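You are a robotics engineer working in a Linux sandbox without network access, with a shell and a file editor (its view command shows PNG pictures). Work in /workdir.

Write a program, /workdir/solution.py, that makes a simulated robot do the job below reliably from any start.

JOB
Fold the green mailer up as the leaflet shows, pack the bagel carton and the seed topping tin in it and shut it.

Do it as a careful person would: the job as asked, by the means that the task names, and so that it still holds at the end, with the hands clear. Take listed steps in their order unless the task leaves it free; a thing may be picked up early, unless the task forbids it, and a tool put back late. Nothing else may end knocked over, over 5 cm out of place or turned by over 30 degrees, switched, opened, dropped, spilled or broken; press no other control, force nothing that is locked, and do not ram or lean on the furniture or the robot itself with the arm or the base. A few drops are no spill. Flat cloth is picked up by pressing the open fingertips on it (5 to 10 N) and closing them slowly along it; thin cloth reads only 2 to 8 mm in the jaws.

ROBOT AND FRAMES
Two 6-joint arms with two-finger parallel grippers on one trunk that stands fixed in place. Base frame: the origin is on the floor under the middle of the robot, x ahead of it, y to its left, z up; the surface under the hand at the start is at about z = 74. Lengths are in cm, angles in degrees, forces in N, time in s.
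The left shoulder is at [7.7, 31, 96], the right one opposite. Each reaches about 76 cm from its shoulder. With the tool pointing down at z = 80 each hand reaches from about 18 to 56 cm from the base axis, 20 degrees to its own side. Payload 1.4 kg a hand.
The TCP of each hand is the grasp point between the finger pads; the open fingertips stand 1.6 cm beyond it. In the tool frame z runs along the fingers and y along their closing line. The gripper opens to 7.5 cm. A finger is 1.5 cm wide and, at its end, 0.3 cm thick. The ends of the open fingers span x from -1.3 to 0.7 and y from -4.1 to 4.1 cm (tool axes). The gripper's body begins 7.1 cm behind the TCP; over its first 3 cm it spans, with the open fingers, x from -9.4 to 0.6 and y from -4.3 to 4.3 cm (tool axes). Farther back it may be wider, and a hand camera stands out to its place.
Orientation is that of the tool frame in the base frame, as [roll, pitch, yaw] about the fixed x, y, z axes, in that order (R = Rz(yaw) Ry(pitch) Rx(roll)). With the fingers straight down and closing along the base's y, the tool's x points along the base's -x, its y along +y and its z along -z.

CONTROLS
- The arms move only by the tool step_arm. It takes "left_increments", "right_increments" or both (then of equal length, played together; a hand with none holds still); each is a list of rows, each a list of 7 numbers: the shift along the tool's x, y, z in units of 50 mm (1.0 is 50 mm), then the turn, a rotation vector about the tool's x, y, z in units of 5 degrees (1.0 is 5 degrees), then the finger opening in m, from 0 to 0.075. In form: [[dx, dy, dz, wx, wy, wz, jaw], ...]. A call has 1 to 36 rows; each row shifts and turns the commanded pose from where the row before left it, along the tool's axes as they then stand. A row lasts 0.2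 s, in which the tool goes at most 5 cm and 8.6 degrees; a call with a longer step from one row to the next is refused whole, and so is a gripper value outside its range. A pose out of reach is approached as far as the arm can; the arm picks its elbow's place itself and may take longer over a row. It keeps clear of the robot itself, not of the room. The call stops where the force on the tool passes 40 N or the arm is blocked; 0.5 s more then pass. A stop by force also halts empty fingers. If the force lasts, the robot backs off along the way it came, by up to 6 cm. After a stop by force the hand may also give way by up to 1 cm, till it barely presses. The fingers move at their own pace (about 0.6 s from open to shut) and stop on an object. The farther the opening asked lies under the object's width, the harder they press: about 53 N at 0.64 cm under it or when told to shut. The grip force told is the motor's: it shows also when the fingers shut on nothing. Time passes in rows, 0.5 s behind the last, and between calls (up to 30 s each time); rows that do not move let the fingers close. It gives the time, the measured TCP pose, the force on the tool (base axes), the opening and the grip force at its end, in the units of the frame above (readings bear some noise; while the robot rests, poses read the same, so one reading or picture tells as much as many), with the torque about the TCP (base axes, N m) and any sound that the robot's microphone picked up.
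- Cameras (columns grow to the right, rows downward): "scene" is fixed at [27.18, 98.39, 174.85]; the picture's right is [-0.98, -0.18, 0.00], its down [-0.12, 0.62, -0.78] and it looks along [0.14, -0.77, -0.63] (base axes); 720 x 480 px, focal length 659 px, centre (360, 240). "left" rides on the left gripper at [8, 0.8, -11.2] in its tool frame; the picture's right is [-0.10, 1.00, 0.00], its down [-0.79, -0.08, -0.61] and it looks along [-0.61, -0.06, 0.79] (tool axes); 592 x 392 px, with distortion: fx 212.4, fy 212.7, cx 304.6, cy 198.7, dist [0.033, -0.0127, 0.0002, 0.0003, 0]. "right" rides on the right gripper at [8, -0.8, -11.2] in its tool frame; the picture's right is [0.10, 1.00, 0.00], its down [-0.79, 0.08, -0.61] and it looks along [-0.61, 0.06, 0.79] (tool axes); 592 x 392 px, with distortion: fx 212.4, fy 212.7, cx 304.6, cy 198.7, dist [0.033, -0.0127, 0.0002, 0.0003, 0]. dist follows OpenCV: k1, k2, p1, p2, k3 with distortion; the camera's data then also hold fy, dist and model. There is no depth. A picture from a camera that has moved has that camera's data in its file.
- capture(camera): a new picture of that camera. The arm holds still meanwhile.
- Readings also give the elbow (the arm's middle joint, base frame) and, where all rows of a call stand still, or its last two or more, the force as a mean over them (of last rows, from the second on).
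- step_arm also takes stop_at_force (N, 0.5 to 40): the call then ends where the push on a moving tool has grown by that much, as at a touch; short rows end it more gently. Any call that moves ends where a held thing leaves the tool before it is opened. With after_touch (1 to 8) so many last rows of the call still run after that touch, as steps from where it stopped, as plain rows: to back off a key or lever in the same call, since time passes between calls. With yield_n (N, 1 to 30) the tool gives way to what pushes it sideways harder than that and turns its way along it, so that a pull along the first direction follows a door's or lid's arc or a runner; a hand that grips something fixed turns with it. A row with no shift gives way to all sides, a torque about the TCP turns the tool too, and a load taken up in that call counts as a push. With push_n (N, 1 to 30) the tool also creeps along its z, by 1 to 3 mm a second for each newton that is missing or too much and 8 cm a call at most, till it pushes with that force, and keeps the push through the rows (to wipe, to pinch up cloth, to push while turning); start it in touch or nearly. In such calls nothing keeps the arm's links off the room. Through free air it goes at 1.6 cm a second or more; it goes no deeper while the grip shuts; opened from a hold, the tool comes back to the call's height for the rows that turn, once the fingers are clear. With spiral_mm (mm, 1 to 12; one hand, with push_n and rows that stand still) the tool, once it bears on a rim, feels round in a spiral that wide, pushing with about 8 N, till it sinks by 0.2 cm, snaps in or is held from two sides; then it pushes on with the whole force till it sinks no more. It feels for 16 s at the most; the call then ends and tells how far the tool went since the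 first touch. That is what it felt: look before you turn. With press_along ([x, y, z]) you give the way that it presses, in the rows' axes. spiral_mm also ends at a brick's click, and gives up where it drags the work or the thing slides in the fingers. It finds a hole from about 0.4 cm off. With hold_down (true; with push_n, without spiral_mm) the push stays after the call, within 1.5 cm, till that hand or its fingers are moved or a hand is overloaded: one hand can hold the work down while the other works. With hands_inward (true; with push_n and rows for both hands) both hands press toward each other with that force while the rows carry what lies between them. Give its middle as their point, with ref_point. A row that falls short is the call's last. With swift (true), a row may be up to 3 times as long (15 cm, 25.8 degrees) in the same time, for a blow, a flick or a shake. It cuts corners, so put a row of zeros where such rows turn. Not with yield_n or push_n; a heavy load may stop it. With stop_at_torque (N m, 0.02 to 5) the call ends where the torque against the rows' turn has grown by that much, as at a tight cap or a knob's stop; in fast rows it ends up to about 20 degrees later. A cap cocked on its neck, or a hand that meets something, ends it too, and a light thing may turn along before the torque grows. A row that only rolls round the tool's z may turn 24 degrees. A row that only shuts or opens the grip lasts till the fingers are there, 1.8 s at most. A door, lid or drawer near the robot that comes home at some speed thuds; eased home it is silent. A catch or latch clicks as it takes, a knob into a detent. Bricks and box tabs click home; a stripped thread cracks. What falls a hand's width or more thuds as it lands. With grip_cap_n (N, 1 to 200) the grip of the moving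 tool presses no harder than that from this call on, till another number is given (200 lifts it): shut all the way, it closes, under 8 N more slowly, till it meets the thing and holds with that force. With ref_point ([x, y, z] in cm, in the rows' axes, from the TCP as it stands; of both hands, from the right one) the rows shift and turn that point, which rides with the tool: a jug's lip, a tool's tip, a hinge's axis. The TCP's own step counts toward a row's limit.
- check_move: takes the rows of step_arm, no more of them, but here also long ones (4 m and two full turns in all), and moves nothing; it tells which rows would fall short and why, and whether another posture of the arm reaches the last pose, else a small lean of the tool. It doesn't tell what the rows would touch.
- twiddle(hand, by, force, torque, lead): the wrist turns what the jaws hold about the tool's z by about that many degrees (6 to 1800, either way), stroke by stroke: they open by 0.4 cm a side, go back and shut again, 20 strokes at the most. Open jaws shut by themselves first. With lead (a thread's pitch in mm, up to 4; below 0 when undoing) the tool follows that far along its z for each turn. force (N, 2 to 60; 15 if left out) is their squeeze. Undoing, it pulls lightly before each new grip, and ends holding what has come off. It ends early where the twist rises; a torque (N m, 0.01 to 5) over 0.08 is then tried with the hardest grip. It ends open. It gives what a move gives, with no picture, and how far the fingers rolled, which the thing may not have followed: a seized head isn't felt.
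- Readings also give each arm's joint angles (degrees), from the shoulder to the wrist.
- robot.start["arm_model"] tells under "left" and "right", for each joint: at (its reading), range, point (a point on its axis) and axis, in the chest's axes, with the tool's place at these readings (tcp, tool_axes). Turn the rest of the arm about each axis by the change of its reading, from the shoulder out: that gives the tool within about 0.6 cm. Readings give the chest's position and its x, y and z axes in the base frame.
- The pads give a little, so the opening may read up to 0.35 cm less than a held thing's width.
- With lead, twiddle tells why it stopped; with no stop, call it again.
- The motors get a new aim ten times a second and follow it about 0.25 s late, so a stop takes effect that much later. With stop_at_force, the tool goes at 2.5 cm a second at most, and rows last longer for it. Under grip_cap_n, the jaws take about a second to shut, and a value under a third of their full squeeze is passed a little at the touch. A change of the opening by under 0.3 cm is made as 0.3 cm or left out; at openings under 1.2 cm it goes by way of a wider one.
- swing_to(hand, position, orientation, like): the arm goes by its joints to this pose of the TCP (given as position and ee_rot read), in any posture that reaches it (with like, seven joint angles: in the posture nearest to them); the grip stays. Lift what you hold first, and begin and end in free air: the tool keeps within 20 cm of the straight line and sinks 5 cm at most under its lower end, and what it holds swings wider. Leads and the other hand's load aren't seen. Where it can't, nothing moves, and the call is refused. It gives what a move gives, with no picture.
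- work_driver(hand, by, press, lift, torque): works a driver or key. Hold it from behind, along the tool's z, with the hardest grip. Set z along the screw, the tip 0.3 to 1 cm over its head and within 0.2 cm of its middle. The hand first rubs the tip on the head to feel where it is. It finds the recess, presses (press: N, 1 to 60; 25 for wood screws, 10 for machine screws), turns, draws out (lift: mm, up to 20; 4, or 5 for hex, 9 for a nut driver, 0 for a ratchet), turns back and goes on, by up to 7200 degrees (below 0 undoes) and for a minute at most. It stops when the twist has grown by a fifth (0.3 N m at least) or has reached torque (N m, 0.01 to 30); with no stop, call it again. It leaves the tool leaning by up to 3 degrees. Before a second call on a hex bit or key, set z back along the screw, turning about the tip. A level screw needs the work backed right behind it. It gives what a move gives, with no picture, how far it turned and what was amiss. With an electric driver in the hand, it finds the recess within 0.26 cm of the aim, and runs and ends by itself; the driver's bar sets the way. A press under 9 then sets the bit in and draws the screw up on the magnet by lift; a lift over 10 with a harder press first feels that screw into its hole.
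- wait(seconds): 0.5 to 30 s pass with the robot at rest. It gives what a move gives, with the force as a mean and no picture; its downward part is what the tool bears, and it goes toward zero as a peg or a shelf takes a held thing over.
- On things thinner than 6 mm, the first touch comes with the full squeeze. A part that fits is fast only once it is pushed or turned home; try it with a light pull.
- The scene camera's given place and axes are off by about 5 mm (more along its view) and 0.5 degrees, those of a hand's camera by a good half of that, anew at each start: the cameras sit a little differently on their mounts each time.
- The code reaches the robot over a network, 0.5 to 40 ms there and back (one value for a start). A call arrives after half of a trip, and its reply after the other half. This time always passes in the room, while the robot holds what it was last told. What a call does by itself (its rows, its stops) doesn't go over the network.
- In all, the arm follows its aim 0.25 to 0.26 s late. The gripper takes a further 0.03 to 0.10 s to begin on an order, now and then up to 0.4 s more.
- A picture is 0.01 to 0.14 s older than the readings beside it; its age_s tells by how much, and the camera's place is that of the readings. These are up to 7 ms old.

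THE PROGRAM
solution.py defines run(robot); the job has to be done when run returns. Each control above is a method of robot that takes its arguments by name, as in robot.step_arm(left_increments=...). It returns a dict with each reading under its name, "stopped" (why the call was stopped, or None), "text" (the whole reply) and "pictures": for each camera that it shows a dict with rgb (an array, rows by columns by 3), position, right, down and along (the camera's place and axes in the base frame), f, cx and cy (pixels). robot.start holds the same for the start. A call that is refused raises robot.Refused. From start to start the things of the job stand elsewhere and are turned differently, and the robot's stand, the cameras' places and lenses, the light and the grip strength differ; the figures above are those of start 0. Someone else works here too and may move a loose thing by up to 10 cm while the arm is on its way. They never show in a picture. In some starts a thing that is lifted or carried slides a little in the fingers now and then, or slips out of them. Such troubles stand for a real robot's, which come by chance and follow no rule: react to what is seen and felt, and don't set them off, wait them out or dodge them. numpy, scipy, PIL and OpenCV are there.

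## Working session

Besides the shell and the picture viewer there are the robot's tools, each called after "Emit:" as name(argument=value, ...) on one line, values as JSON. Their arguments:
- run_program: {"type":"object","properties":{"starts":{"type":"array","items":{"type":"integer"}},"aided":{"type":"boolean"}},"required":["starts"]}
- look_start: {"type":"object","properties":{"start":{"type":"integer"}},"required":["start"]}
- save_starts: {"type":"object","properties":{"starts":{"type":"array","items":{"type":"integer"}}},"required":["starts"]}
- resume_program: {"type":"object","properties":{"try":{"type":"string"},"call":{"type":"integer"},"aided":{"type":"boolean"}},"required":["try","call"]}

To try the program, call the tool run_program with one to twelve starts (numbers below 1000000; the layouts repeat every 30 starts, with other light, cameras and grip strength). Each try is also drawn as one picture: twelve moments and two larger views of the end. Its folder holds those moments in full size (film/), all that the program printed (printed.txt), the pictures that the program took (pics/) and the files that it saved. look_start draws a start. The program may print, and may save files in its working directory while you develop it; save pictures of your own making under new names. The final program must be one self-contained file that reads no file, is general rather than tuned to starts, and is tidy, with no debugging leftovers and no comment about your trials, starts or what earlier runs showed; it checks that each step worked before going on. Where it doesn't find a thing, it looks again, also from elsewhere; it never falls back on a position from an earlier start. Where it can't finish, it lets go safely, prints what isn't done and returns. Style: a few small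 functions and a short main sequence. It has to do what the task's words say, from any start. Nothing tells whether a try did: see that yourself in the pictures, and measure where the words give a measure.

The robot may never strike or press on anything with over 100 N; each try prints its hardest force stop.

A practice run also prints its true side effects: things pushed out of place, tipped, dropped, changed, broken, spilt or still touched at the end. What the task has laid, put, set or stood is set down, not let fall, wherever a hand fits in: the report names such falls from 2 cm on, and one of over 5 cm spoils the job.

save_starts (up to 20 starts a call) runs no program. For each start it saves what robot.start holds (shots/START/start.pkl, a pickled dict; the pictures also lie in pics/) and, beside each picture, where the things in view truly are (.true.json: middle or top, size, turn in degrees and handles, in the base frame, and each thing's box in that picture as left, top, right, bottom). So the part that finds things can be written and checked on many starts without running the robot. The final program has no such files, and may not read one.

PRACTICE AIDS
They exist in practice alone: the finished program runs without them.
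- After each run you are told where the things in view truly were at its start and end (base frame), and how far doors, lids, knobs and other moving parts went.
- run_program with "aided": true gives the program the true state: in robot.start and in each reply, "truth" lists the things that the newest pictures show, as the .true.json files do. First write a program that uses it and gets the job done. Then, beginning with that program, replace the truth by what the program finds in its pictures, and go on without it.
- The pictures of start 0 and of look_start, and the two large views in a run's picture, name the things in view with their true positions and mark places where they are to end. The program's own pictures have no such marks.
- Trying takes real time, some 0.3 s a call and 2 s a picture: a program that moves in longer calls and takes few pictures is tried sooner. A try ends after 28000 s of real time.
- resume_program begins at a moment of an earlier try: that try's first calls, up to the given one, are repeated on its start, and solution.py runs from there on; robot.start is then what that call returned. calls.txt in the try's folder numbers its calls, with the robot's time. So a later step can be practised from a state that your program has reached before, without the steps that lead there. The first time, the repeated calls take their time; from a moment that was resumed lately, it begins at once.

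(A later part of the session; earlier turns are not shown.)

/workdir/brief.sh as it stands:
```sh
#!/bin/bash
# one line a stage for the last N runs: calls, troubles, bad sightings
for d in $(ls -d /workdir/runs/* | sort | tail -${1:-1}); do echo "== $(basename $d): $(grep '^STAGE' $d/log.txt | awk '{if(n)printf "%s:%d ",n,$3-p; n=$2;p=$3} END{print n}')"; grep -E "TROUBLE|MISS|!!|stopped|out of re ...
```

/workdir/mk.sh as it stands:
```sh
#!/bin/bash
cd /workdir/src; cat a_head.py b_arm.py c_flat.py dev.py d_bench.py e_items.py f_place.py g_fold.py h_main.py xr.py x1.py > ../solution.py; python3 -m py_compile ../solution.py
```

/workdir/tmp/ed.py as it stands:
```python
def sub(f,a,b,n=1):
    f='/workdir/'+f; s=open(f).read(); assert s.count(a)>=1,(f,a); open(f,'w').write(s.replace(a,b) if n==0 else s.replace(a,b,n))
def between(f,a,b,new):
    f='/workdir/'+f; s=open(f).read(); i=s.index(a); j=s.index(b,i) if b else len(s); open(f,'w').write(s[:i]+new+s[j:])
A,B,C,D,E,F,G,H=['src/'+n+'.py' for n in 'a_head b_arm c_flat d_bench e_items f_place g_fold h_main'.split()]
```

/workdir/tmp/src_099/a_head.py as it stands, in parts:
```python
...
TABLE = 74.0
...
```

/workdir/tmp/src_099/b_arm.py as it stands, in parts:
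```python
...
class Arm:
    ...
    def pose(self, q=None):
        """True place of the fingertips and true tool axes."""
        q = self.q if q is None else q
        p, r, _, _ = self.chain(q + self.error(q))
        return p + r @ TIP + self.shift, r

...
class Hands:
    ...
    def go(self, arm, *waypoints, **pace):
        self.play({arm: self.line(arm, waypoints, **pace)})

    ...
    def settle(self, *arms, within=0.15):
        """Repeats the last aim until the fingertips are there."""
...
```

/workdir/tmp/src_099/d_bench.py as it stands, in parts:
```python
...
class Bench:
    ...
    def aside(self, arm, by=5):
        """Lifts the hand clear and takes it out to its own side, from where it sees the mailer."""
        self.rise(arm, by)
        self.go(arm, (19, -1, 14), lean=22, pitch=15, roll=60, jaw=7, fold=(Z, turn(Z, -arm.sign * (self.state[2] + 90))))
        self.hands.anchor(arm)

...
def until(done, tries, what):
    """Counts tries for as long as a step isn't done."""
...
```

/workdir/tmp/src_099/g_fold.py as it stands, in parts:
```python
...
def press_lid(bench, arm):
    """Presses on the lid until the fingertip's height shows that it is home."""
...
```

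```bash
cd /workdir/tmp && cat > p1.py <<'EOF'
from ed import *
between(G,"def press_lid","def shut_lid",'''def press_lid(bench, arm):
    """Presses on the lid until the fingertip's height shows that it is home."""
    def press(*forces):
        bench.go(arm, *[(0, -3.5, 6.6, dict(force=-force * Z)) for force in forces], speed=0.4, **style)
    style = dict(lean=12, roll=90, over=5)
    bench.go(arm, (10, -3, 12), (0, -3.5, 10), (0, -3.5, 8.5), (0, -3.5, 7.6), speed=2, **style)
    bench.hands.settle(arm)
    press(0, 0, 1.5, 3, 5, 7)
    for i in until(lambda: arm.pose()[0][2] < TABLE + 6.85, 4, "the lid does not go home"):
        press(9 + 4 * i, 11 + 4 * i)
    bench.go(arm, (0, -3.5, 7), **style)
    bench.aside(arm, 5)


''')
EOF
python3 p1.py && cd .. && ./mk.sh && echo ok
```

```text
ok
```

Emit:
run_program(starts=[68,69,70,71,72,73,74,75,76,77], aided=true)

```text
start 68: the program ran to its end; ended at 558 s after 448 calls; force stops 0; side effects: none; picture: runs/101_start68/film.png
truly, at the start (base frame, cm): green mailer middle [36.5, 9.7, 74.1], turned -114.0 degrees; bagel carton middle [38.2, 45.2, 75.1], turned 148.0 degrees; green mailer inside top [36.9, 9.5, 74.3], turned -114.0 degrees; seed topping tin middle [33.2, -17.8, 74.8], turned 87.0 degrees; green mailer right wall top middle [29.9, -4.9, 74.1], turned to 0.0 degrees (shut 90.0, open 0.0); green mailer right inner wall middle [28.5, -8.0, 74.1], turned to 0.0 degrees (shut 90.0, open 0.0); green mailer right outer wall middle [31.4, -1.7, 74.1], turned to -0.0 degrees (shut 90.0, open 0.0); green mailer right front ear middle [23.9, 2.8, 74.1], turned to -0.0 degrees (shut 90.0, open 0.0); green mailer right back ear middle [39.7, -4.4, 74.1], turned to 0.0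 degrees (shut 90.0, open 0.0); green mailer front wall middle [28.5, 13.3, 74.1], turned to 0.0 degrees (shut 90.0, open 0.0); green mailer back wall middle [44.6, 6.0, 74.1], turned to -0.0 degrees (shut 90.0, open 0.0); green mailer right lid wing middle [48.1, -7.1, 74.1], turned to 0.0 degrees (shut 90.0, open 0.0); green mailer lid middle [52.4, 2.5, 74.1], turned to -0.0 degrees (shut 90.0, open 0.0); green mailer left front ear middle [33.4, 23.7, 74.1], turned to -0.0 degrees (shut 90.0, open 0.0); green mailer left outer wall middle [41.7, 21.0, 74.1], turned to -0.0 degrees (shut 90.0, open 0.0); green mailer left back ear middle [49.2, 16.6, 74.1], turned to 0.0 degrees (shut 90.0, open 0.0)
truly, at the end (base frame, cm): green mailer right wall top middle [39.8, -10.0, 80.5], turned to 79.0 degrees (shut 90.0, open 0.0); green mailer left wall top middle [40.5, 8.0, 80.5], turned to 79.7 degrees (shut 90.0, open 0.0); green mailer right outer wall middle [39.7, -10.4, 77.3], turned to 89.7 degrees (shut 90.0, open 0.0); green mailer right inner wall middle [39.8, -9.7, 77.5], turned to 100.2 degrees (shut 90.0, open 0.0); green mailer left outer wall middle [40.5, 8.3, 77.3], turned to 89.6 degrees (shut 90.0, open 0.0); green mailer left inner wall middle [40.5, 7.6, 77.5], turned to 99.5 degrees (shut 90.0, open 0.0); green mailer lid middle [40.2, -1.0, 80.2], turned to 91.4 degrees (shut 90.0, open 0.0); green mailer front wall middle [34.4, -0.8, 77.3], turned to 89.3 degrees (shut 90.0, open 0.0); green mailer tuck flap middle [34.7, -0.8, 77.2], turned to 88.2 degrees (shut 90.0, open 0.0); leaflet middle [76.3, 10.4, 87.3], turned -83.0 degrees
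truly, parts that move: green mailer right wall top turns from 90 (shut) to 0 (open) degrees: 0 at the start, 0 to 90.2 on the way, 79 at the end; green mailer right inner wall turns from 90 (shut) to 0 (open) degrees: 0 at the start, 0 to 106.6 on the way, 100.2 at the end; green mailer right outer wall turns from 90 (shut) to 0 (open) degrees: -0 at the start, -0 to 90.4 on the way, 89.7 at the end; green mailer right front ear turns from 90 (shut) to 0 (open) degrees: -0 at the start, -56.3 to 172 on the way, 89.5 at the end; green mailer right back ear turns from 90 (shut) to 0 (open) degrees: 0 at the start, 0 to 172 on the way, 89.5 at the end; green mailer front wall turns from 90 (shut) to 0 (open) degrees: 0 at the start, 0 to 155 on the way, 89.3 at the end; green mailer back wall turns from 90 (shut) to 0 (open) degrees: -0 at the start, -0 to 91 on the way, 91 at the end; green mailer right lid wing turns from 90 (shut) to 0 (open) degrees: 0 at the start, 0 to 172 on the way, 103.2 at the end
The mailer is folded, packed and shut.

start 69: the program ran to its end; ended at 545 s after 437 calls; force stops 0; side effects: none; picture: runs/101_start69/film.png
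truly, at the start (base frame, cm): green mailer middle [47.8, 6.2, 74.1], turned -146.0 degrees; bagel carton middle [52.4, 29.0, 75.1], turned -24.0 degrees; green mailer inside top [48.0, 5.8, 74.3], turned -146.0 degrees; seed topping tin middle [50.5, -41.3, 74.8], turned -150.0 degrees; green mailer right front ear middle [33.4, 6.9, 74.1], turned to -0.0 degrees (shut 90.0, open 0.0); green mailer front wall middle [42.9, 13.4, 74.1], turned to 0.0 degrees (shut 90.0, open 0.0); green mailer right outer wall middle [37.5, -0.9, 74.1], turned to -0.0 degrees (shut 90.0, open 0.0); green mailer right wall top middle [34.6, -2.8, 74.1], turned to -0.0 degrees (shut 90.0, open 0.0); green mailer right inner wall middle [31.8, -4.7, 74.1], turned to -0.0 degrees (shut 90.0, open 0.0); green mailer right back ear middle [43.2, -7.5, 74.1], turned to 0.0 degrees (shut 90.0, open 0.0); green mailer left front ear middle [52.5, 19.8, 74.1], turned to -0.0 degrees (shut 90.0, open 0.0); green mailer right lid wing middle [48.9, -14.2, 74.1], turned to 0.0 degrees (shut 90.0, open 0.0); green mailer back wall middle [52.8, -1.1, 74.1], turned to -0.0 degrees (shut 90.0, open 0.0); green mailer left outer wall middle [58.2, 13.2, 74.1], turned to -0.0 degrees (shut 90.0, open 0.0); green mailer left wall top middle [61.1, 15.1, 74.1], turned to 0.0 degrees (shut 90.0, open 0.0); green mailer left back ear middle [62.2, 5.4, 74.1], turned to 0.0 degrees (shut 90.0, open 0.0)
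truly, at the end (base frame, cm): green mailer left wall top middle [40.4, 8.0, 80.5], turned to 81.4 degrees (shut 90.0, open 0.0); green mailer right wall top middle [39.6, -10.0, 80.5], turned to 78.6 degrees (shut 90.0, open 0.0); green mailer left outer wall middle [40.4, 8.3, 77.3], turned to 89.6 degrees (shut 90.0, open 0.0); green mailer right outer wall middle [39.6, -10.3, 77.3], turned to 89.7 degrees (shut 90.0, open 0.0); green mailer left inner wall middle [40.4, 7.6, 77.5], turned to 97.9 degrees (shut 90.0, open 0.0); green mailer right inner wall middle [39.6, -9.6, 77.5], turned to 100.6 degrees (shut 90.0, open 0.0); green mailer lid middle [40.0, -1.0, 80.2], turned to 91.3 degrees (shut 90.0, open 0.0); green mailer front wall middle [34.3, -0.7, 77.3], turned to 89.3 degrees (shut 90.0, open 0.0); green mailer tuck flap middle [34.6, -0.8, 77.2], turned to 88.3 degrees (shut 90.0, open 0.0)
truly, parts that move: green mailer right front ear turns from 90 (shut) to 0 (open) degrees: -0 at the start, -44.1 to 172 on the way, 89.5 at the end; green mailer front wall turns from 90 (shut) to 0 (open) degrees: 0 at the start, 0 to 151.6 on the way, 89.3 at the end; green mailer right outer wall turns from 90 (shut) to 0 (open) degrees: -0 at the start, -0 to 90.4 on the way, 89.7 at the end; green mailer right wall top turns from 90 (shut) to 0 (open) degrees: -0 at the start, -0 to 90.3 on the way, 78.6 at the end; green mailer right inner wall turns from 90 (shut) to 0 (open) degrees: -0 at the start, -0 to 104.6 on the way, 100.6 at the end; green mailer right back ear turns from 90 (shut) to 0 (open) degrees: 0 at the start, 0 to 172 on the way, 89.5 at the end; green mailer left front ear turns from 90 (shut) to 0 (open) degrees: -0 at the start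, -44.1 to 172 on the way, 89.6 at the end; green mailer right lid wing turns from 90 (shut) to 0 (open) degrees: 0 at the start, 0 to 172 on the way, 103.2 at the end
The mailer is folded, packed and shut.

start 70: the program ran to its end; ended at 598 s after 464 calls; force stops 0; side effects: none; picture: runs/101_start70/film.png
truly, at the start (base frame, cm): green mailer middle [43.1, -16.3, 74.1], turned 62.0 degrees; bagel carton middle [42.3, 21.3, 75.1], turned 73.0 degrees; green mailer inside top [42.8, -16.1, 74.3], turned 62.0 degrees; seed topping tin middle [33.0, -45.8, 74.8], turned 57.0 degrees; green mailer right lid wing middle [32.6, 1.2, 74.1], turned to 0.0 degrees (shut 90.0, open 0.0); green mailer tuck flap middle [20.4, -4.3, 74.1], turned to -0.0 degrees (shut 90.0, open 0.0); green mailer lid middle [27.7, -8.1, 74.1], turned to -0.0 degrees (shut 90.0, open 0.0); green mailer left back ear middle [30.1, -22.4, 74.1], turned to 0.0 degrees (shut 90.0, open 0.0); green mailer right back ear middle [40.9, -2.1, 74.1], turned to 0.0 degrees (shut 90.0, open 0.0); green mailer left wall top middle [35.7, -30.4, 74.1], turned to 0.0 degrees (shut 90.0, open 0.0); green mailer left inner wall middle [34.1, -33.5, 74.1], turned to 0.0 degrees (shut 90.0, open 0.0); green mailer left outer wall middle [37.3, -27.4, 74.1], turned to -0.0 degrees (shut 90.0, open 0.0); green mailer back wall middle [35.3, -12.2, 74.1], turned to -0.0 degrees (shut 90.0, open 0.0); green mailer left lid wing middle [22.8, -17.4, 74.1], turned to 0.0 degrees (shut 90.0, open 0.0); green mailer left front ear middle [45.4, -30.5, 74.1], turned to -0.0 degrees (shut 90.0, open 0.0); green mailer right outer wall middle [49.0, -5.3, 74.1], turned to -0.0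 degrees (shut 90.0, open 0.0)
truly, at the end (base frame, cm): green mailer left wall top middle [40.8, 8.5, 80.5], turned to 85.9 degrees (shut 90.0, open 0.0); green mailer right wall top middle [40.0, -9.5, 80.5], turned to 78.8 degrees (shut 90.0, open 0.0); green mailer left outer wall middle [40.8, 8.8, 77.3], turned to 89.6 degrees (shut 90.0, open 0.0); green mailer right outer wall middle [40.0, -9.9, 77.3], turned to 89.7 degrees (shut 90.0, open 0.0); green mailer left inner wall middle [40.7, 8.1, 77.4], turned to 93.4 degrees (shut 90.0, open 0.0); green mailer right inner wall middle [40.0, -9.2, 77.5], turned to 100.4 degrees (shut 90.0, open 0.0); green mailer lid middle [40.4, -0.5, 80.2], turned to 91.3 degrees (shut 90.0, open 0.0); green mailer front wall middle [34.7, -0.3, 77.3], turned to 89.3 degrees (shut 90.0, open 0.0); green mailer tuck flap middle [35.0, -0.3, 77.2], turned to 88.3 degrees (shut 90.0, open 0.0); leaflet middle [73.8, -29.2, 87.3], turned -103.0 degrees
truly, parts that move: green mailer right lid wing turns from 90 (shut) to 0 (open) degrees: 0 at the start, 0 to 172 on the way, 103.2 at the end; green mailer tuck flap turns from 90 (shut) to 0 (open) degrees: -0 at the start, -0 to 115.2 on the way, 88.3 at the end; green mailer lid turns from 90 (shut) to 0 (open) degrees: -0 at the start, -20.3 to 91.3 on the way, 91.3 at the end; green mailer left back ear turns from 90 (shut) to 0 (open) degrees: 0 at the start, 0 to 172 on the way, 89.5 at the end; green mailer right back ear turns from 90 (shut) to 0 (open) degrees: 0 at the start, 0 to 172 on the way, 89.5 at the end; green mailer left wall top turns from 90 (shut) to 0 (open) degrees: 0 at the start, 0 to 92.6 on the way, 85.9 at the end; green mailer left inner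 wall turns from 90 (shut) to 0 (open) degrees: 0 at the start, 0 to 110.6 on the way, 93.4 at the end; green mailer left outer wall turns from 90 (shut) to 0 (open) degrees: -0 at the start, -0 to 90.4 on the way, 89.6 at the end
The mailer is folded, packed and shut.

start 71: the program ran to its end; ended at 545 s after 448 calls; force stops 0; side effects: none; picture: runs/101_start71/film.png
truly, at the start (base frame, cm): green mailer middle [43.2, -9.9, 74.1], turned -112.0 degrees; bagel carton middle [42.3, 27.2, 75.1], turned 29.0 degrees; green mailer inside top [43.6, -10.0, 74.3], turned -112.0 degrees; seed topping tin middle [43.8, -39.5, 74.8], turned -64.0 degrees; green mailer right front ear middle [30.9, -17.3, 74.1], turned to -0.0 degrees (shut 90.0, open 0.0); green mailer right wall top middle [37.2, -24.7, 74.1], turned to 0.0 degrees (shut 90.0, open 0.0); green mailer right outer wall middle [38.5, -21.5, 74.1], turned to -0.0 degrees (shut 90.0, open 0.0); green mailer right inner wall middle [35.9, -27.9, 74.1], turned to 0.0 degrees (shut 90.0, open 0.0); green mailer right back ear middle [46.9, -23.8, 74.1], turned to 0.0 degrees (shut 90.0, open 0.0); green mailer front wall middle [35.1, -6.6, 74.1], turned to 0.0 degrees (shut 90.0, open 0.0); green mailer left front ear middle [39.5, 4.0, 74.1], turned to -0.0 degrees (shut 90.0, open 0.0); green mailer back wall middle [51.4, -13.2, 74.1], turned to -0.0 degrees (shut 90.0, open 0.0); green mailer right lid wing middle [55.5, -26.2, 74.1], turned to 0.0 degrees (shut 90.0, open 0.0); green mailer left outer wall middle [48.0, 1.7, 74.1], turned to -0.0 degrees (shut 90.0, open 0.0); green mailer left wall top middle [49.3, 4.9, 74.1], turned to 0.0 degrees (shut 90.0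, open 0.0); green mailer left inner wall middle [50.6, 8.1, 74.1], turned to 0.0 degrees (shut 90.0, open 0.0)
truly, at the end (base frame, cm): green mailer right wall top middle [40.1, -9.6, 80.5], turned to 78.7 degrees (shut 90.0, open 0.0); green mailer left wall top middle [40.0, 8.5, 80.5], turned to 80.1 degrees (shut 90.0, open 0.0); green mailer right outer wall middle [40.1, -9.9, 77.3], turned to 89.7 degrees (shut 90.0, open 0.0); green mailer left outer wall middle [40.0, 8.8, 77.3], turned to 89.6 degrees (shut 90.0, open 0.0); green mailer right inner wall middle [40.1, -9.2, 77.5], turned to 100.5 degrees (shut 90.0, open 0.0); green mailer left inner wall middle [40.0, 8.1, 77.5], turned to 99.1 degrees (shut 90.0, open 0.0); green mailer lid middle [40.1, -0.6, 80.2], turned to 91.4 degrees (shut 90.0, open 0.0); green mailer tuck flap middle [34.7, -0.6, 77.2], turned to 88.2 degrees (shut 90.0, open 0.0); green mailer front wall middle [34.4, -0.6, 77.3], turned to 89.3 degrees (shut 90.0, open 0.0)
truly, parts that move: green mailer right front ear turns from 90 (shut) to 0 (open) degrees: -0 at the start, -68 to 172 on the way, 89.5 at the end; green mailer right wall top turns from 90 (shut) to 0 (open) degrees: 0 at the start, 0 to 90.9 on the way, 78.7 at the end; green mailer right outer wall turns from 90 (shut) to 0 (open) degrees: -0 at the start, -0 to 90.4 on the way, 89.7 at the end; green mailer right inner wall turns from 90 (shut) to 0 (open) degrees: 0 at the start, 0 to 111.6 on the way, 100.5 at the end; green mailer right back ear turns from 90 (shut) to 0 (open) degrees: 0 at the start, 0 to 172 on the way, 89.5 at the end; green mailer front wall turns from 90 (shut) to 0 (open) degrees: 0 at the start, 0 to 158.5 on the way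, 89.3 at the end; green mailer left front ear turns from 90 (shut) to 0 (open) degrees: -0 at the start, -68 to 172 on the way, 89.5 at the end; green mailer back wall turns from 90 (shut) to 0 (open) degrees: -0 at the start, -0.1 to 91.1 on the way, 91.1 at the end
The mailer is folded, packed and shut.

start 72: the program ran to its end; ended at 536 s after 430 calls; force stops 0; side effects: none; picture: runs/101_start72/film.png
truly, at the start (base frame, cm): green mailer middle [35.0, -1.2, 74.1], turned -125.0 degrees; bagel carton middle [26.9, 26.4, 75.1], turned -73.0 degrees; green mailer inside top [35.4, -1.4, 74.3], turned -125.0 degrees; seed topping tin middle [33.9, -42.1, 74.8], turned 30.0 degrees; green mailer left front ear middle [34.6, 13.2, 74.1], turned to -0.0 degrees (shut 90.0, open 0.0); green mailer front wall middle [27.9, 3.9, 74.1], turned to 0.0 degrees (shut 90.0, open 0.0); green mailer left outer wall middle [42.2, 9.0, 74.1], turned to -0.0 degrees (shut 90.0, open 0.0); green mailer left wall top middle [44.2, 11.9, 74.1], turned to 0.0 degrees (shut 90.0, open 0.0); green mailer right wall top middle [25.8, -14.2, 74.1], turned to 0.0 degrees (shut 90.0, open 0.0); green mailer right inner wall middle [23.8, -17.0, 74.1], turned to 0.0 degrees (shut 90.0, open 0.0); green mailer right outer wall middle [27.8, -11.4, 74.1], turned to -0.0 degrees (shut 90.0, open 0.0); green mailer left inner wall middle [46.2, 14.7, 74.1], turned to 0.0 degrees (shut 90.0, open 0.0); green mailer right back ear middle [35.5, -15.6, 74.1], turned to 0.0 degrees (shut 90.0, open 0.0); green mailer left back ear middle [48.7, 3.2, 74.1], turned to 0.0 degrees (shut 90.0, open 0.0); green mailer right front ear middle [21.3, -5.6, 74.1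], turned to -0.0 degrees (shut 90.0, open 0.0); green mailer right lid wing middle [43.2, -19.9, 74.1], turned to 0.0 degrees (shut 90.0, open 0.0)
truly, at the end (base frame, cm): green mailer right wall top middle [39.5, -9.2, 80.5], turned to 79.9 degrees (shut 90.0, open 0.0); green mailer left wall top middle [40.7, 8.8, 80.5], turned to 81.8 degrees (shut 90.0, open 0.0); green mailer right outer wall middle [39.5, -9.6, 77.3], turned to 89.6 degrees (shut 90.0, open 0.0); green mailer left outer wall middle [40.8, 9.1, 77.3], turned to 89.6 degrees (shut 90.0, open 0.0); green mailer right inner wall middle [39.5, -8.9, 77.5], turned to 99.3 degrees (shut 90.0, open 0.0); green mailer left inner wall middle [40.7, 8.4, 77.4], turned to 97.5 degrees (shut 90.0, open 0.0); green mailer lid middle [40.2, -0.3, 80.2], turned to 91.3 degrees (shut 90.0, open 0.0); green mailer front wall middle [34.5, 0.1, 77.3], turned to 89.3 degrees (shut 90.0, open 0.0); leaflet middle [75.2, -9.0, 87.3], turned -94.0 degrees
truly, parts that move: green mailer left front ear turns from 90 (shut) to 0 (open) degrees: -0 at the start, -54.5 to 172 on the way, 89.5 at the end; green mailer front wall turns from 90 (shut) to 0 (open) degrees: 0 at the start, 0 to 154.4 on the way, 89.3 at the end; green mailer left outer wall turns from 90 (shut) to 0 (open) degrees: -0 at the start, -0 to 90.4 on the way, 89.6 at the end; green mailer left wall top turns from 90 (shut) to 0 (open) degrees: 0 at the start, 0 to 93.1 on the way, 81.8 at the end; green mailer right wall top turns from 90 (shut) to 0 (open) degrees: 0 at the start, 0 to 92.2 on the way, 79.9 at the end; green mailer right inner wall turns from 90 (shut) to 0 (open) degrees: 0 at the start, 0 to 110.3 on the way, 99.3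 at the end; green mailer right outer wall turns from 90 (shut) to 0 (open) degrees: -0 at the start, -0 to 90.4 on the way, 89.6 at the end; green mailer left inner wall turns from 90 (shut) to 0 (open) degrees: 0 at the start, 0 to 110.6 on the way, 97.5 at the end
The mailer is folded, packed and shut.

start 73: the program ran to its end; ended at 537 s after 423 calls; force stops 0; side effects: none; picture: runs/101_start73/film.png
truly, at the start (base frame, cm): green mailer middle [41.2, -4.6, 74.1], turned 15.0 degrees; bagel carton middle [46.3, 34.8, 75.1], turned 45.0 degrees; green mailer inside top [41.1, -4.3, 74.3], turned 15.0 degrees; seed topping tin middle [45.0, -31.2, 74.8], turned 4.0 degrees; green mailer left front ear middle [32.4, -16.0, 74.1], turned to -0.0 degrees (shut 90.0, open 0.0); green mailer left lid wing middle [26.5, 9.4, 74.1], turned to 0.0 degrees (shut 90.0, open 0.0); green mailer lid middle [36.6, 12.2, 74.1], turned to -0.0 degrees (shut 90.0, open 0.0); green mailer left outer wall middle [29.2, -7.9, 74.1], turned to -0.0 degrees (shut 90.0, open 0.0); green mailer left wall top middle [25.8, -8.9, 74.1], turned to -0.0 degrees (shut 90.0, open 0.0); green mailer left inner wall middle [22.5, -9.8, 74.1], turned to -0.0 degrees (shut 90.0, open 0.0); green mailer back wall middle [38.9, 3.9, 74.1], turned to -0.0 degrees (shut 90.0, open 0.0); green mailer tuck flap middle [34.4, 20.2, 74.1], turned to -0.0 degrees (shut 90.0, open 0.0); green mailer left back ear middle [27.8, 0.7, 74.1], turned to 0.0 degrees (shut 90.0, open 0.0); green mailer front wall middle [43.5, -13.1, 74.1], turned to 0.0 degrees (shut 90.0, open 0.0); green mailer right lid wing middle [46.8, 15.0, 74.1], turned to 0.0 degrees (shut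 90.0, open 0.0); green mailer right back ear middle [50.0, 6.7, 74.1], turned to 0.0 degrees (shut 90.0, open 0.0)
truly, at the end (base frame, cm): green mailer left wall top middle [40.4, 7.5, 80.5], turned to 85.0 degrees (shut 90.0, open 0.0); green mailer right wall top middle [40.0, -10.5, 80.5], turned to 79.4 degrees (shut 90.0, open 0.0); green mailer left outer wall middle [40.4, 7.8, 77.3], turned to 89.6 degrees (shut 90.0, open 0.0); green mailer right outer wall middle [40.0, -10.9, 77.3], turned to 89.7 degrees (shut 90.0, open 0.0); green mailer left inner wall middle [40.4, 7.1, 77.4], turned to 94.4 degrees (shut 90.0, open 0.0); green mailer right inner wall middle [40.0, -10.2, 77.5], turned to 99.8 degrees (shut 90.0, open 0.0); green mailer lid middle [40.2, -1.5, 80.2], turned to 91.3 degrees (shut 90.0, open 0.0); green mailer tuck flap middle [34.8, -1.4, 77.2], turned to 88.3 degrees (shut 90.0, open 0.0); green mailer front wall middle [34.5, -1.4, 77.3], turned to 89.3 degrees (shut 90.0, open 0.0); leaflet middle [74.9, 5.9, 87.3], turned -72.0 degrees
truly, parts that move: green mailer left front ear turns from 90 (shut) to 0 (open) degrees: -0 at the start, -57.3 to 172 on the way, 89.5 at the end; green mailer left lid wing turns from 90 (shut) to 0 (open) degrees: 0 at the start, 0 to 172 on the way, 103 at the end; green mailer lid turns from 90 (shut) to 0 (open) degrees: -0 at the start, -23.3 to 91.3 on the way, 91.3 at the end; green mailer left outer wall turns from 90 (shut) to 0 (open) degrees: -0 at the start, -0 to 90.4 on the way, 89.6 at the end; green mailer left wall top turns from 90 (shut) to 0 (open) degrees: -0 at the start, -0 to 92.5 on the way, 85 at the end; green mailer left inner wall turns from 90 (shut) to 0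 (open) degrees: -0 at the start, -0 to 111.2 on the way, 94.4 at the end; green mailer back wall turns from 90 (shut) to 0 (open) degrees: -0 at the start, -3.3 to 91.1 on the way, 91.1 at the end; green mailer tuck flap turns from 90 (shut) to 0 (open) degrees: -0 at the start, -0.3 to 115.2 on the way, 88.3 at the end
The mailer is folded, packed and shut.

start 74: the program ran to its end; ended at 564 s after 453 calls; force stops 0; side effects: none; picture: runs/101_start74/film.png
truly, at the start (base frame, cm): green mailer middle [38.3, -12.7, 74.1], turned -14.0 degrees; bagel carton middle [32.3, 32.1, 75.1], turned 145.0 degrees; green mailer inside top [38.4, -12.3, 74.3], turned -14.0 degrees; seed topping tin middle [47.5, -41.3, 74.8], turned 125.0 degrees; green mailer front wall middle [36.2, -21.2, 74.1], turned to 0.0 degrees (shut 90.0, open 0.0); green mailer left lid wing middle [32.5, 6.9, 74.1], turned to 0.0 degrees (shut 90.0, open 0.0); green mailer left back ear middle [29.4, -1.4, 74.1], turned to 0.0 degrees (shut 90.0, open 0.0); green mailer left front ear middle [25.0, -18.2, 74.1], turned to -0.0 degrees (shut 90.0, open 0.0); green mailer left outer wall middle [26.2, -9.6, 74.1], turned to -0.0 degrees (shut 90.0, open 0.0); green mailer right front ear middle [47.3, -23.9, 74.1], turned to -0.0 degrees (shut 90.0, open 0.0); green mailer left wall top middle [22.9, -8.7, 74.1], turned to -0.0 degrees (shut 90.0, open 0.0); green mailer left inner wall middle [19.5, -7.8, 74.1], turned to -0.0 degrees (shut 90.0, open 0.0); green mailer lid middle [42.7, 4.2, 74.1], turned to -0.0 degrees (shut 90.0, open 0.0); green mailer back wall middle [40.5, -4.1, 74.1], turned to -0.0 degrees (shut 90.0, open 0.0); green mailer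 right outer wall middle [50.4, -15.8, 74.1], turned to -0.0 degrees (shut 90.0, open 0.0); green mailer tuck flap middle [44.7, 12.2, 74.1], turned to -0.0 degrees (shut 90.0, open 0.0)
truly, at the end (base frame, cm): green mailer left wall top middle [40.8, 8.2, 80.4], turned to 93.8 degrees (shut 90.0, open 0.0); green mailer right wall top middle [39.9, -9.8, 80.5], turned to 79.5 degrees (shut 90.0, open 0.0); green mailer left outer wall middle [40.8, 8.6, 77.3], turned to 89.6 degrees (shut 90.0, open 0.0); green mailer right outer wall middle [39.9, -10.1, 77.3], turned to 89.7 degrees (shut 90.0, open 0.0); green mailer left inner wall middle [40.8, 7.8, 77.3], turned to 85.6 degrees (shut 90.0, open 0.0); green mailer right inner wall middle [39.9, -9.4, 77.5], turned to 99.7 degrees (shut 90.0, open 0.0); green mailer left lid wing middle [40.8, 6.9, 77.9], turned to 102.2 degrees (shut 90.0, open 0.0); green mailer lid middle [40.4, -0.8, 80.2], turned to 91.5 degrees (shut 90.0, open 0.0); green mailer tuck flap middle [35.0, -0.5, 77.2], turned to 88.1 degrees (shut 90.0, open 0.0); green mailer front wall middle [34.7, -0.5, 77.3], turned to 89.3 degrees (shut 90.0, open 0.0); green mailer back wall middle [45.9, -1.0, 77.3], turned to 90.9 degrees (shut 90.0, open 0.0); leaflet middle [77.3, -15.3, 87.3], turned -91.0 degrees
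truly, parts that move: green mailer front wall turns from 90 (shut) to 0 (open) degrees: 0 at the start, 0 to 152 on the way, 89.3 at the end; green mailer left lid wing turns from 90 (shut) to 0 (open) degrees: 0 at the start, 0 to 172 on the way, 102.2 at the end; green mailer left back ear turns from 90 (shut) to 0 (open) degrees: 0 at the start, 0 to 172 on the way, 89.5 at the end; green mailer left front ear turns from 90 (shut) to 0 (open) degrees: -0 at the start, -46.2 to 172 on the way, 89.5 at the end; green mailer left outer wall turns from 90 (shut) to 0 (open) degrees: -0 at the start, -0 to 90.4 on the way, 89.6 at the end; green mailer right front ear turns from 90 (shut) to 0 (open) degrees: -0 at the start, -46.2 to 172 on the way, 89.5 at the end; green mailer left wall top turns from 90 (shut) to 0 (open) degrees: -0 at the start, -0 to 95 on the way, 93.8 at the end; green mailer left inner wall turns from 90 (shut) to 0 (open) degrees: -0 at the start, -0 to 105.6 on the way, 85.6 at the end
The mailer is folded, packed and shut.

start 75: the program ran to its end; ended at 569 s after 472 calls; force stops 0; side effects: none; picture: runs/101_start75/film.png
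truly, at the start (base frame, cm): green mailer middle [33.4, -6.3, 74.1], turned -58.0 degrees; bagel carton middle [38.2, 25.1, 75.1], turned 175.0 degrees; green mailer inside top [33.8, -6.1, 74.3], turned -58.0 degrees; seed topping tin middle [35.2, -39.5, 74.8], turned -95.0 degrees; green mailer left outer wall middle [26.8, 4.3, 74.1], turned to -0.0 degrees (shut 90.0, open 0.0); green mailer left wall top middle [25.0, 7.3, 74.1], turned to 0.0 degrees (shut 90.0, open 0.0); green mailer left inner wall middle [23.1, 10.2, 74.1], turned to 0.0 degrees (shut 90.0, open 0.0); green mailer left back ear middle [34.7, 8.0, 74.1], turned to 0.0 degrees (shut 90.0, open 0.0); green mailer left front ear middle [20.0, -1.1, 74.1], turned to -0.0 degrees (shut 90.0, open 0.0); green mailer back wall middle [40.9, -1.6, 74.1], turned to -0.0 degrees (shut 90.0, open 0.0); green mailer front wall middle [26.0, -10.9, 74.1], turned to 0.0 degrees (shut 90.0, open 0.0); green mailer left lid wing middle [42.7, 11.9, 74.1], turned to 0.0 degrees (shut 90.0, open 0.0); green mailer lid middle [48.2, 2.9, 74.1], turned to -0.0 degrees (shut 90.0, open 0.0); green mailer right outer wall middle [40.0, -16.9, 74.1], turned to -0.0 degrees (shut 90.0, open 0.0); green mailer right back ear middle [46.9, -11.5, 74.1], turned to 0.0 degrees (shut 90.0, open 0.0); green mailer right front ear middle [32.1, -20.6, 74.1], turned to -0.0 degrees (shut 90.0, open 0.0)
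truly, at the end (base frame, cm): green mailer right wall top middle [39.4, -10.3, 80.5], turned to 79.1 degrees (shut 90.0, open 0.0); green mailer left wall top middle [39.9, 7.8, 80.5], turned to 79.9 degrees (shut 90.0, open 0.0); green mailer right outer wall middle [39.3, -10.6, 77.3], turned to 89.7 degrees (shut 90.0, open 0.0); green mailer left outer wall middle [39.9, 8.1, 77.3], turned to 89.6 degrees (shut 90.0, open 0.0); green mailer right inner wall middle [39.4, -9.9, 77.5], turned to 100.2 degrees (shut 90.0, open 0.0); green mailer left inner wall middle [39.9, 7.4, 77.5], turned to 99.4 degrees (shut 90.0, open 0.0); green mailer lid middle [39.7, -1.2, 80.2], turned to 91.3 degrees (shut 90.0, open 0.0); green mailer front wall middle [33.9, -1.1, 77.3], turned to 89.3 degrees (shut 90.0, open 0.0); green mailer tuck flap middle [34.2, -1.1, 77.2], turned to 88.3 degrees (shut 90.0, open 0.0); green mailer back wall middle [45.2, -1.4, 77.3], turned to 91.1 degrees (shut 90.0, open 0.0); leaflet middle [76.5, -8.0, 87.3], turned -93.0 degrees
truly, parts that move: green mailer left outer wall turns from 90 (shut) to 0 (open) degrees: -0 at the start, -0 to 90.4 on the way, 89.6 at the end; green mailer left wall top turns from 90 (shut) to 0 (open) degrees: 0 at the start, 0 to 90.5 on the way, 79.9 at the end; green mailer left inner wall turns from 90 (shut) to 0 (open) degrees: 0 at the start, 0 to 108.1 on the way, 99.4 at the end; green mailer left back ear turns from 90 (shut) to 0 (open) degrees: 0 at the start, 0 to 172 on the way, 89.5 at the end; green mailer left front ear turns from 90 (shut) to 0 (open) degrees: -0 at the start, -55.5 to 172 on the way, 89.5 at the end; green mailer back wall turns from 90 (shut) to 0 (open) degrees: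 -0 at the start, -0 to 91.1 on the way, 91.1 at the end; green mailer front wall turns from 90 (shut) to 0 (open) degrees: 0 at the start, 0 to 154.7 on the way, 89.3 at the end; green mailer left lid wing turns from 90 (shut) to 0 (open) degrees: 0 at the start, 0 to 172 on the way, 102.1 at the end
Trouble: something slipped from the fingers
The mailer is folded, packed and shut.

start 76: the program ran to its end; ended at 553 s after 435 calls; force stops 0; side effects: none; picture: runs/101_start76/film.png
truly, at the start (base frame, cm): green mailer middle [34.8, -3.0, 74.1], turned -127.0 degrees; bagel carton middle [48.3, 30.5, 75.1], turned 86.0 degrees; green mailer inside top [35.2, -3.2, 74.3], turned -127.0 degrees; seed topping tin middle [29.8, -44.8, 74.8], turned 103.0 degrees; green mailer right back ear middle [34.9, -17.4, 74.1], turned to 0.0 degrees (shut 90.0, open 0.0); green mailer right outer wall middle [27.3, -13.0, 74.1], turned to -0.0 degrees (shut 90.0, open 0.0); green mailer right wall top middle [25.2, -15.8, 74.1], turned to 0.0 degrees (shut 90.0, open 0.0); green mailer right lid wing middle [42.5, -21.9, 74.1], turned to 0.0 degrees (shut 90.0, open 0.0); green mailer right inner wall middle [23.2, -18.5, 74.1], turned to 0.0 degrees (shut 90.0, open 0.0); green mailer back wall middle [41.9, -8.3, 74.1], turned to -0.0 degrees (shut 90.0, open 0.0); green mailer lid middle [48.8, -13.5, 74.1], turned to -0.0 degrees (shut 90.0, open 0.0); green mailer front wall middle [27.8, 2.3, 74.1], turned to 0.0 degrees (shut 90.0, open 0.0); green mailer right front ear middle [21.0, -7.0, 74.1], turned to -0.0 degrees (shut 90.0, open 0.0); green mailer left front ear middle [34.8, 11.4, 74.1], turned to -0.0 degrees (shut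 90.0, open 0.0); green mailer tuck flap middle [55.4, -18.4, 74.1], turned to -0.0 degrees (shut 90.0, open 0.0); green mailer left outer wall middle [42.4, 7.0, 74.1], turned to -0.0 degrees (shut 90.0, open 0.0)
truly, at the end (base frame, cm): green mailer right wall top middle [39.7, -9.8, 80.5], turned to 80.0 degrees (shut 90.0, open 0.0); green mailer left wall top middle [40.3, 8.2, 80.5], turned to 83.8 degrees (shut 90.0, open 0.0); green mailer right outer wall middle [39.7, -10.1, 77.3], turned to 89.6 degrees (shut 90.0, open 0.0); green mailer left outer wall middle [40.3, 8.6, 77.3], turned to 89.6 degrees (shut 90.0, open 0.0); green mailer right inner wall middle [39.7, -9.4, 77.5], turned to 99.2 degrees (shut 90.0, open 0.0); green mailer left inner wall middle [40.3, 7.8, 77.4], turned to 95.5 degrees (shut 90.0, open 0.0); green mailer lid middle [40.1, -0.8, 80.2], turned to 91.5 degrees (shut 90.0, open 0.0); green mailer front wall middle [34.3, -0.6, 77.3], turned to 89.3 degrees (shut 90.0, open 0.0); green mailer tuck flap middle [34.6, -0.6, 77.2], turned to 88.1 degrees (shut 90.0, open 0.0); green mailer back wall middle [45.6, -1.0, 77.3], turned to 90.9 degrees (shut 90.0, open 0.0); leaflet middle [76.0, -5.4, 87.3], turned -90.0 degrees
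truly, parts that move: green mailer right back ear turns from 90 (shut) to 0 (open) degrees: 0 at the start, 0 to 172 on the way, 89.5 at the end; green mailer right outer wall turns from 90 (shut) to 0 (open) degrees: -0 at the start, -0 to 90.4 on the way, 89.6 at the end; green mailer right wall top turns from 90 (shut) to 0 (open) degrees: 0 at the start, 0 to 90.8 on the way, 80 at the end; green mailer right lid wing turns from 90 (shut) to 0 (open) degrees: 0 at the start, 0 to 172 on the way, 103.2 at the end; green mailer right inner wall turns from 90 (shut) to 0 (open) degrees: 0 at the start, 0 to 104.1 on the way, 99.2 at the end; green mailer back wall turns from 90 (shut) to 0 (open) degrees: -0 at the start, -0 to 91.1 on the way, 90.9 at the end; green mailer lid turns from 90 (shut) to 0 (open) degrees: -0 at the start, -26.6 to 91.5 on the way, 91.5 at the end; green mailer front wall turns from 90 (shut) to 0 (open) degrees: 0 at the start, 0 to 155.1 on the way, 89.3 at the end
The mailer is folded, packed and shut.

start 77: the program ran to its end; ended at 546 s after 449 calls; force stops 0; side effects: none; picture: runs/101_start77/film.png
truly, at the start (base frame, cm): green mailer middle [46.4, 2.2, 74.1], turned -86.0 degrees; bagel carton middle [45.0, 44.2, 75.1], turned 13.0 degrees; green mailer inside top [46.8, 2.2, 74.3], turned -86.0 degrees; seed topping tin middle [38.1, -24.6, 74.8], turned 55.0 degrees; green mailer right front ear middle [38.7, -9.9, 74.1], turned to -0.0 degrees (shut 90.0, open 0.0); green mailer front wall middle [37.7, 1.5, 74.1], turned to 0.0 degrees (shut 90.0, open 0.0); green mailer left front ear middle [36.9, 13.0, 74.1], turned to -0.0 degrees (shut 90.0, open 0.0); green mailer right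 outer wall middle [47.4, -10.3, 74.1], turned to -0.0 degrees (shut 90.0, open 0.0); green mailer right wall top middle [47.7, -13.7, 74.1], turned to 0.0 degrees (shut 90.0, open 0.0); green mailer right inner wall middle [47.9, -17.2, 74.1], turned to 0.0 degrees (shut 90.0, open 0.0); green mailer left outer wall middle [45.5, 14.7, 74.1], turned to -0.0 degrees (shut 90.0, open 0.0); green mailer left wall top middle [45.2, 18.1, 74.1], turned to 0.0 degrees (shut 90.0, open 0.0); green mailer left inner wall middle [44.9, 21.5, 74.1], turned to 0.0 degrees (shut 90.0, open 0.0); green mailer right back ear middle [56.0, -8.6, 74.1], turned to 0.0 degrees (shut 90.0, open 0.0); green mailer left back ear middle [54.2, 14.3, 74.1], turned to 0.0 degrees (shut 90.0, open 0.0); green mailer back wall middle [55.2, 2.9, 74.1], turned to -0.0 degrees (shut 90.0, open 0.0)
truly, at the end (base frame, cm): green mailer left wall top middle [40.4, 8.6, 80.5], turned to 80.0 degrees (shut 90.0, open 0.0); green mailer right wall top middle [39.4, -9.5, 80.5], turned to 80.1 degrees (shut 90.0, open 0.0); green mailer left outer wall middle [40.4, 8.9, 77.3], turned to 89.6 degrees (shut 90.0, open 0.0); green mailer right outer wall middle [39.4, -9.8, 77.3], turned to 89.6 degrees (shut 90.0, open 0.0); green mailer left inner wall middle [40.4, 8.2, 77.5], turned to 99.3 degrees (shut 90.0, open 0.0); green mailer right inner wall middle [39.4, -9.1, 77.5], turned to 99.2 degrees (shut 90.0, open 0.0); green mailer lid middle [39.9, -0.4, 80.2], turned to 91.3 degrees (shut 90.0, open 0.0); green mailer front wall middle [34.2, -0.1, 77.3], turned to 89.3 degrees (shut 90.0, open 0.0); green mailer tuck flap middle [34.5, -0.2, 77.2], turned to 88.3 degrees (shut 90.0,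 open 0.0)
truly, parts that move: green mailer right front ear turns from 90 (shut) to 0 (open) degrees: -0 at the start, -49.1 to 172 on the way, 89.5 at the end; green mailer front wall turns from 90 (shut) to 0 (open) degrees: 0 at the start, 0 to 152.8 on the way, 89.3 at the end; green mailer left front ear turns from 90 (shut) to 0 (open) degrees: -0 at the start, -49.1 to 172 on the way, 89.5 at the end; green mailer right outer wall turns from 90 (shut) to 0 (open) degrees: -0 at the start, -0 to 90.4 on the way, 89.6 at the end; green mailer right wall top turns from 90 (shut) to 0 (open) degrees: 0 at the start, 0 to 92.3 on the way, 80.1 at the end; green mailer right inner wall turns from 90 (shut) to 0 (open) degrees: 0 at the start, 0 to 111.4 on the way, 99.2 at the end; green mailer left outer wall turns from 90 (shut) to 0 (open) degrees: -0 at the start, -0 to 90.4 on the way, 89.6 at the end; green mailer left wall top turns from 90 (shut) to 0 (open) degrees: 0 at the start, 0 to 90.2 on the way, 80 at the end
The mailer is folded, packed and shut.
```

```bash
cd /workdir && ./brief.sh 10 200 6; grep -h "in tray \[" runs/101_*/log.txt | cut -c1-140
```

```text
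== 101_start68: lay:70 lbe:25 rbe:25 front:42 rfe:29 lfe:18 right:48 left:41 carton:42 tin:33 wings:30 shut:45 end
 SEE (39.2 0.0 -91.9) err (-0.27 0.23 1.08) 413 !!
The mailer is folded, packed and shut.
== 101_start69: lay:65 lbe:25 rbe:25 front:39 rfe:31 lfe:18 right:50 left:43 carton:33 tin:30 wings:30 shut:48 end
271 L(-9.4 -0.5 2.7) e(0.0 -0.5 -0.3) F(0 -1 0) j1.6/0 M(39.7 -0.3 -91) fw=87 liw=103 low=90 lwt=76 stopped in row 9 (left hand): the held thing left the tool; the commanded pose is now the measured o
The mailer is folded, packed and shut.
== 101_start70: lay:84 lbe:25 rbe:25 front:40 rfe:31 lfe:18 right:52 left:42 carton:32 tin:33 wings:30 shut:52 end
442 R(2.1 -3.1 7.6) e(0.0 -0.1 0.6) F(-1 -0 1) j4.3/0 M(40.2 -0.8 -91) fw=89 l=77 llw=103 tf=103 stopped in row 2 (right hand): the held thing left the tool; the commanded pose is now the measured one
The mailer is folded, packed and shut.
== 101_start71: lay:65 lbe:25 rbe:25 front:40 rfe:31 lfe:18 right:61 left:41 carton:30 tin:30 wings:30 shut:52 end
 SEE (38.7 1.5 -89.2) err (-0.06 0.69 0.76) 427 !!
423 R(1.8 -3.0 7.9) e(-0.2 0.0 0.9) F(-0 0 2) j4.3/3 M(39.9 -0.3 -89) l=73 tf=107 stopped in row 1 (right hand): the held thing left the tool; the commanded pose is now the measured one 
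The mailer is folded, packed and shut.
== 101_start72: lay:65 lbe:25 rbe:25 front:40 rfe:31 lfe:18 right:49 left:42 carton:27 tin:33 wings:30 shut:45 end
The mailer is folded, packed and shut.
== 101_start73: lay:56 lbe:25 rbe:25 front:40 rfe:30 lfe:18 right:52 left:42 carton:27 tin:31 wings:30 shut:47 end
403 R(1.7 -3.3 8.0) e(-0.3 -0.0 -0.2) F(0 0 1) j4.3/0 M(40.4 -1.3 -91) fw=89 l=81 liw=94 lwt=85 tf=97 stopped in row 4 (right hand): the held thing left the tool; the commanded pose is now the measure
The mailer is folded, packed and shut.
== 101_start74: lay:78 lbe:25 rbe:25 front:40 rfe:31 lfe:18 right:52 left:42 carton:33 tin:33 wings:30 shut:46 end
The mailer is folded, packed and shut.
== 101_start75: lay:67 lbe:20 rbe:25 front:40 rfe:28 lfe:18 right:48 left:41 carton:82 tin:28 wings:30 shut:45 end
305 L(-25.3 -2.7 4.3) e(-0.3 -0.2 -0.3) F(-0 1 -0) j2.8/0 stopped in row 14 (left hand): the held thing left the tool; the commanded pose is now the measured one 
TROUBLE something slipped from the fingers 305
Trouble: something slipped from the fingers
The mailer is folded, packed and shut.
== 101_start76: lay:64 lbe:25 rbe:25 front:39 rfe:31 lfe:18 right:51 left:43 carton:31 tin:33 wings:30 shut:45 end
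 SEE (39.4 0.2 -91.2) err (-0.05 0.32 1.81) 388 !!
The mailer is folded, packed and shut.
== 101_start77: lay:65 lbe:25 rbe:25 front:40 rfe:28 lfe:18 right:67 left:44 carton:30 tin:31 wings:30 shut:46 end
229 R(9.4 -0.2 2.6) e(0.0 -0.2 -0.4) F(1 -0 2) j1.5/10 M(39.8 -0.3 -85) lbe=84 riw=101 rwt=72 stopped in row 9 (right hand): the held thing left the tool; the commanded pose is now the measured one 
287 L(-9.4 -0.6 2.7) e(-0.0 -0.6 -0.3) F(-1 -1 -0) j1.6/0 M(39.6 -0.2 -91) fw=87 lbe=90 liw=102 low=90 lwt=77 stopped in row 9 (left hand): the held thing left the tool; the commanded pose is now the 
The mailer is folded, packed and shut.
in tray [39.67 -0.17 89.4 ] [ 39.23  -0.34 -90.94] [40.0, -0.1, 75.4]
in tray [39.73  0.03 44.3 ] [ 39.19  -0.12 -90.8 ] [39.9, -0.2, 77.3]
in tray [39.82 -0.55 88.8 ] [ 39.53  -0.39 -91.73] [39.7, -0.4, 75.4]
in tray [40.07 -0.13 -0.6 ] [ 39.42  -0.25 -91.26] [40.0, -0.5, 77.3]
in tray [39.5  -0.18 90.  ] [ 39.16  -0.17 -90.36] [39.4, -0.3, 75.4]
in tray [39.5   0.07 27.  ] [ 39.02  -0.07 -90.18] [39.4, -0.3, 77.3]
in tray [39.24  0.71 88.7 ] [ 38.93   0.68 -89.49] [39.3, 1.1, 75.4]
in tray [39.61  0.78 44.4 ] [ 38.73   0.88 -89.07] [39.5, 0.4, 77.3]
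in tray [39.74 -0.12 88.1 ] [ 39.42  -0.15 -90.85] [39.9, 0.1, 75.4]
in tray [39.98  0.13 27.  ] [ 39.3    0.04 -90.83] [40.0, -0.2, 77.3]
in tray [40.09 -0.87 88.7 ] [ 39.31  -0.83 -91.81] [40.0, -0.7, 75.4]
in tray [39.71 -0.45 17.4 ] [ 39.13  -0.74 -90.21] [39.6, -0.8, 77.3]
in tray [39.87 -0.5  87.6 ] [ 39.36  -0.45 -91.35] [40.0, -0.4, 75.4]
in tray [40.12 -0.27 16.9 ] [ 39.32  -0.29 -91.29] [40.2, -0.4, 77.3]
in tray [39.07 -0.67 88.8 ] [ 38.68  -0.78 -90.57] [39.2, -0.6, 75.4]
in tray [39.41 -0.32 15.  ] [ 38.62  -0.61 -90.47] [39.4, -0.9, 77.3]
in tray [39.53 -0.19 88.2 ] [ 39.24  -0.33 -90.54] [39.7, -0.1, 75.4]
in tray [39.54 -0.68 30.  ] [ 39.09  -0.2  -90.85] [39.7, -0.9, 77.3]
in tray [39.93 -0.24 90.6 ] [ 39.27  -0.19 -90.57] [39.8, -0.1, 75.4]
in tray [39.78 -0.04 -0.6 ] [ 39.23  -0.13 -90.67] [39.9, -0.2, 77.3]
```

View /workdir/runs/101_start75/film.png

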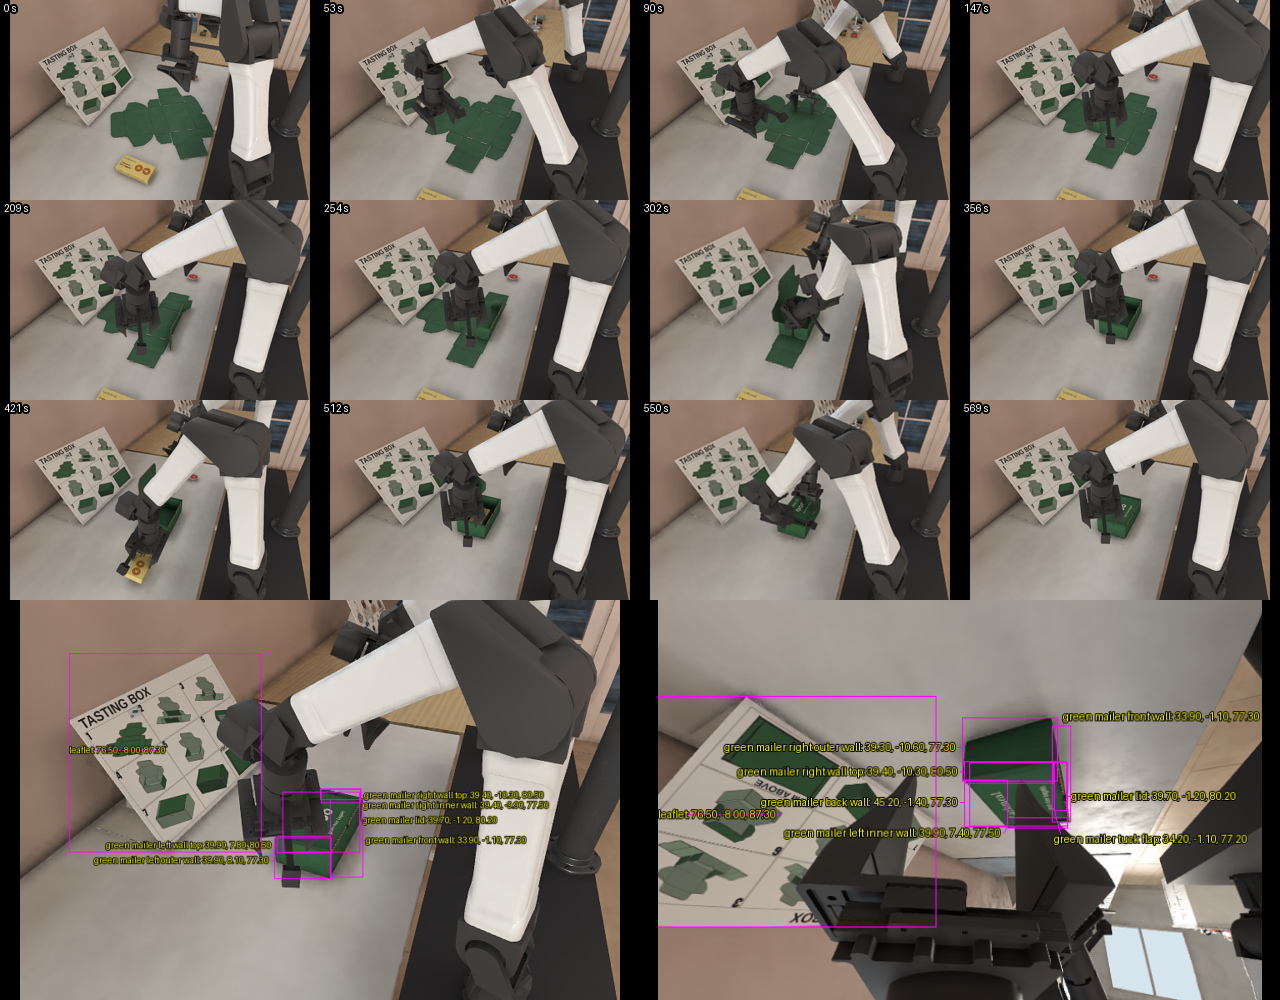

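```bash
cd /workdir && ls tmp/*.png | head -50; ls runs/101_start75/ runs/101_start75/film; ls runs/101_start75/pics | wc -l
```

```text
tmp/a.png
tmp/l.png
tmp/m.png
tmp/m2.png
tmp/mean_left.png
tmp/mean_right.png
tmp/o.png
tmp/plan.png
tmp/templ.png
tmp/v.png
runs/101_start75/:
calls.txt
dev.pkl
film
film.png
log.txt
pics
printed.txt
solution.py

runs/101_start75/film:
00_0s.png
01_53s.png
02_90s.png
03_147s.png
04_209s.png
05_254s.png
06_302s.png
07_356s.png
08_421s.png
09_512s.png
10_550s.png
11_569s.png
280
```

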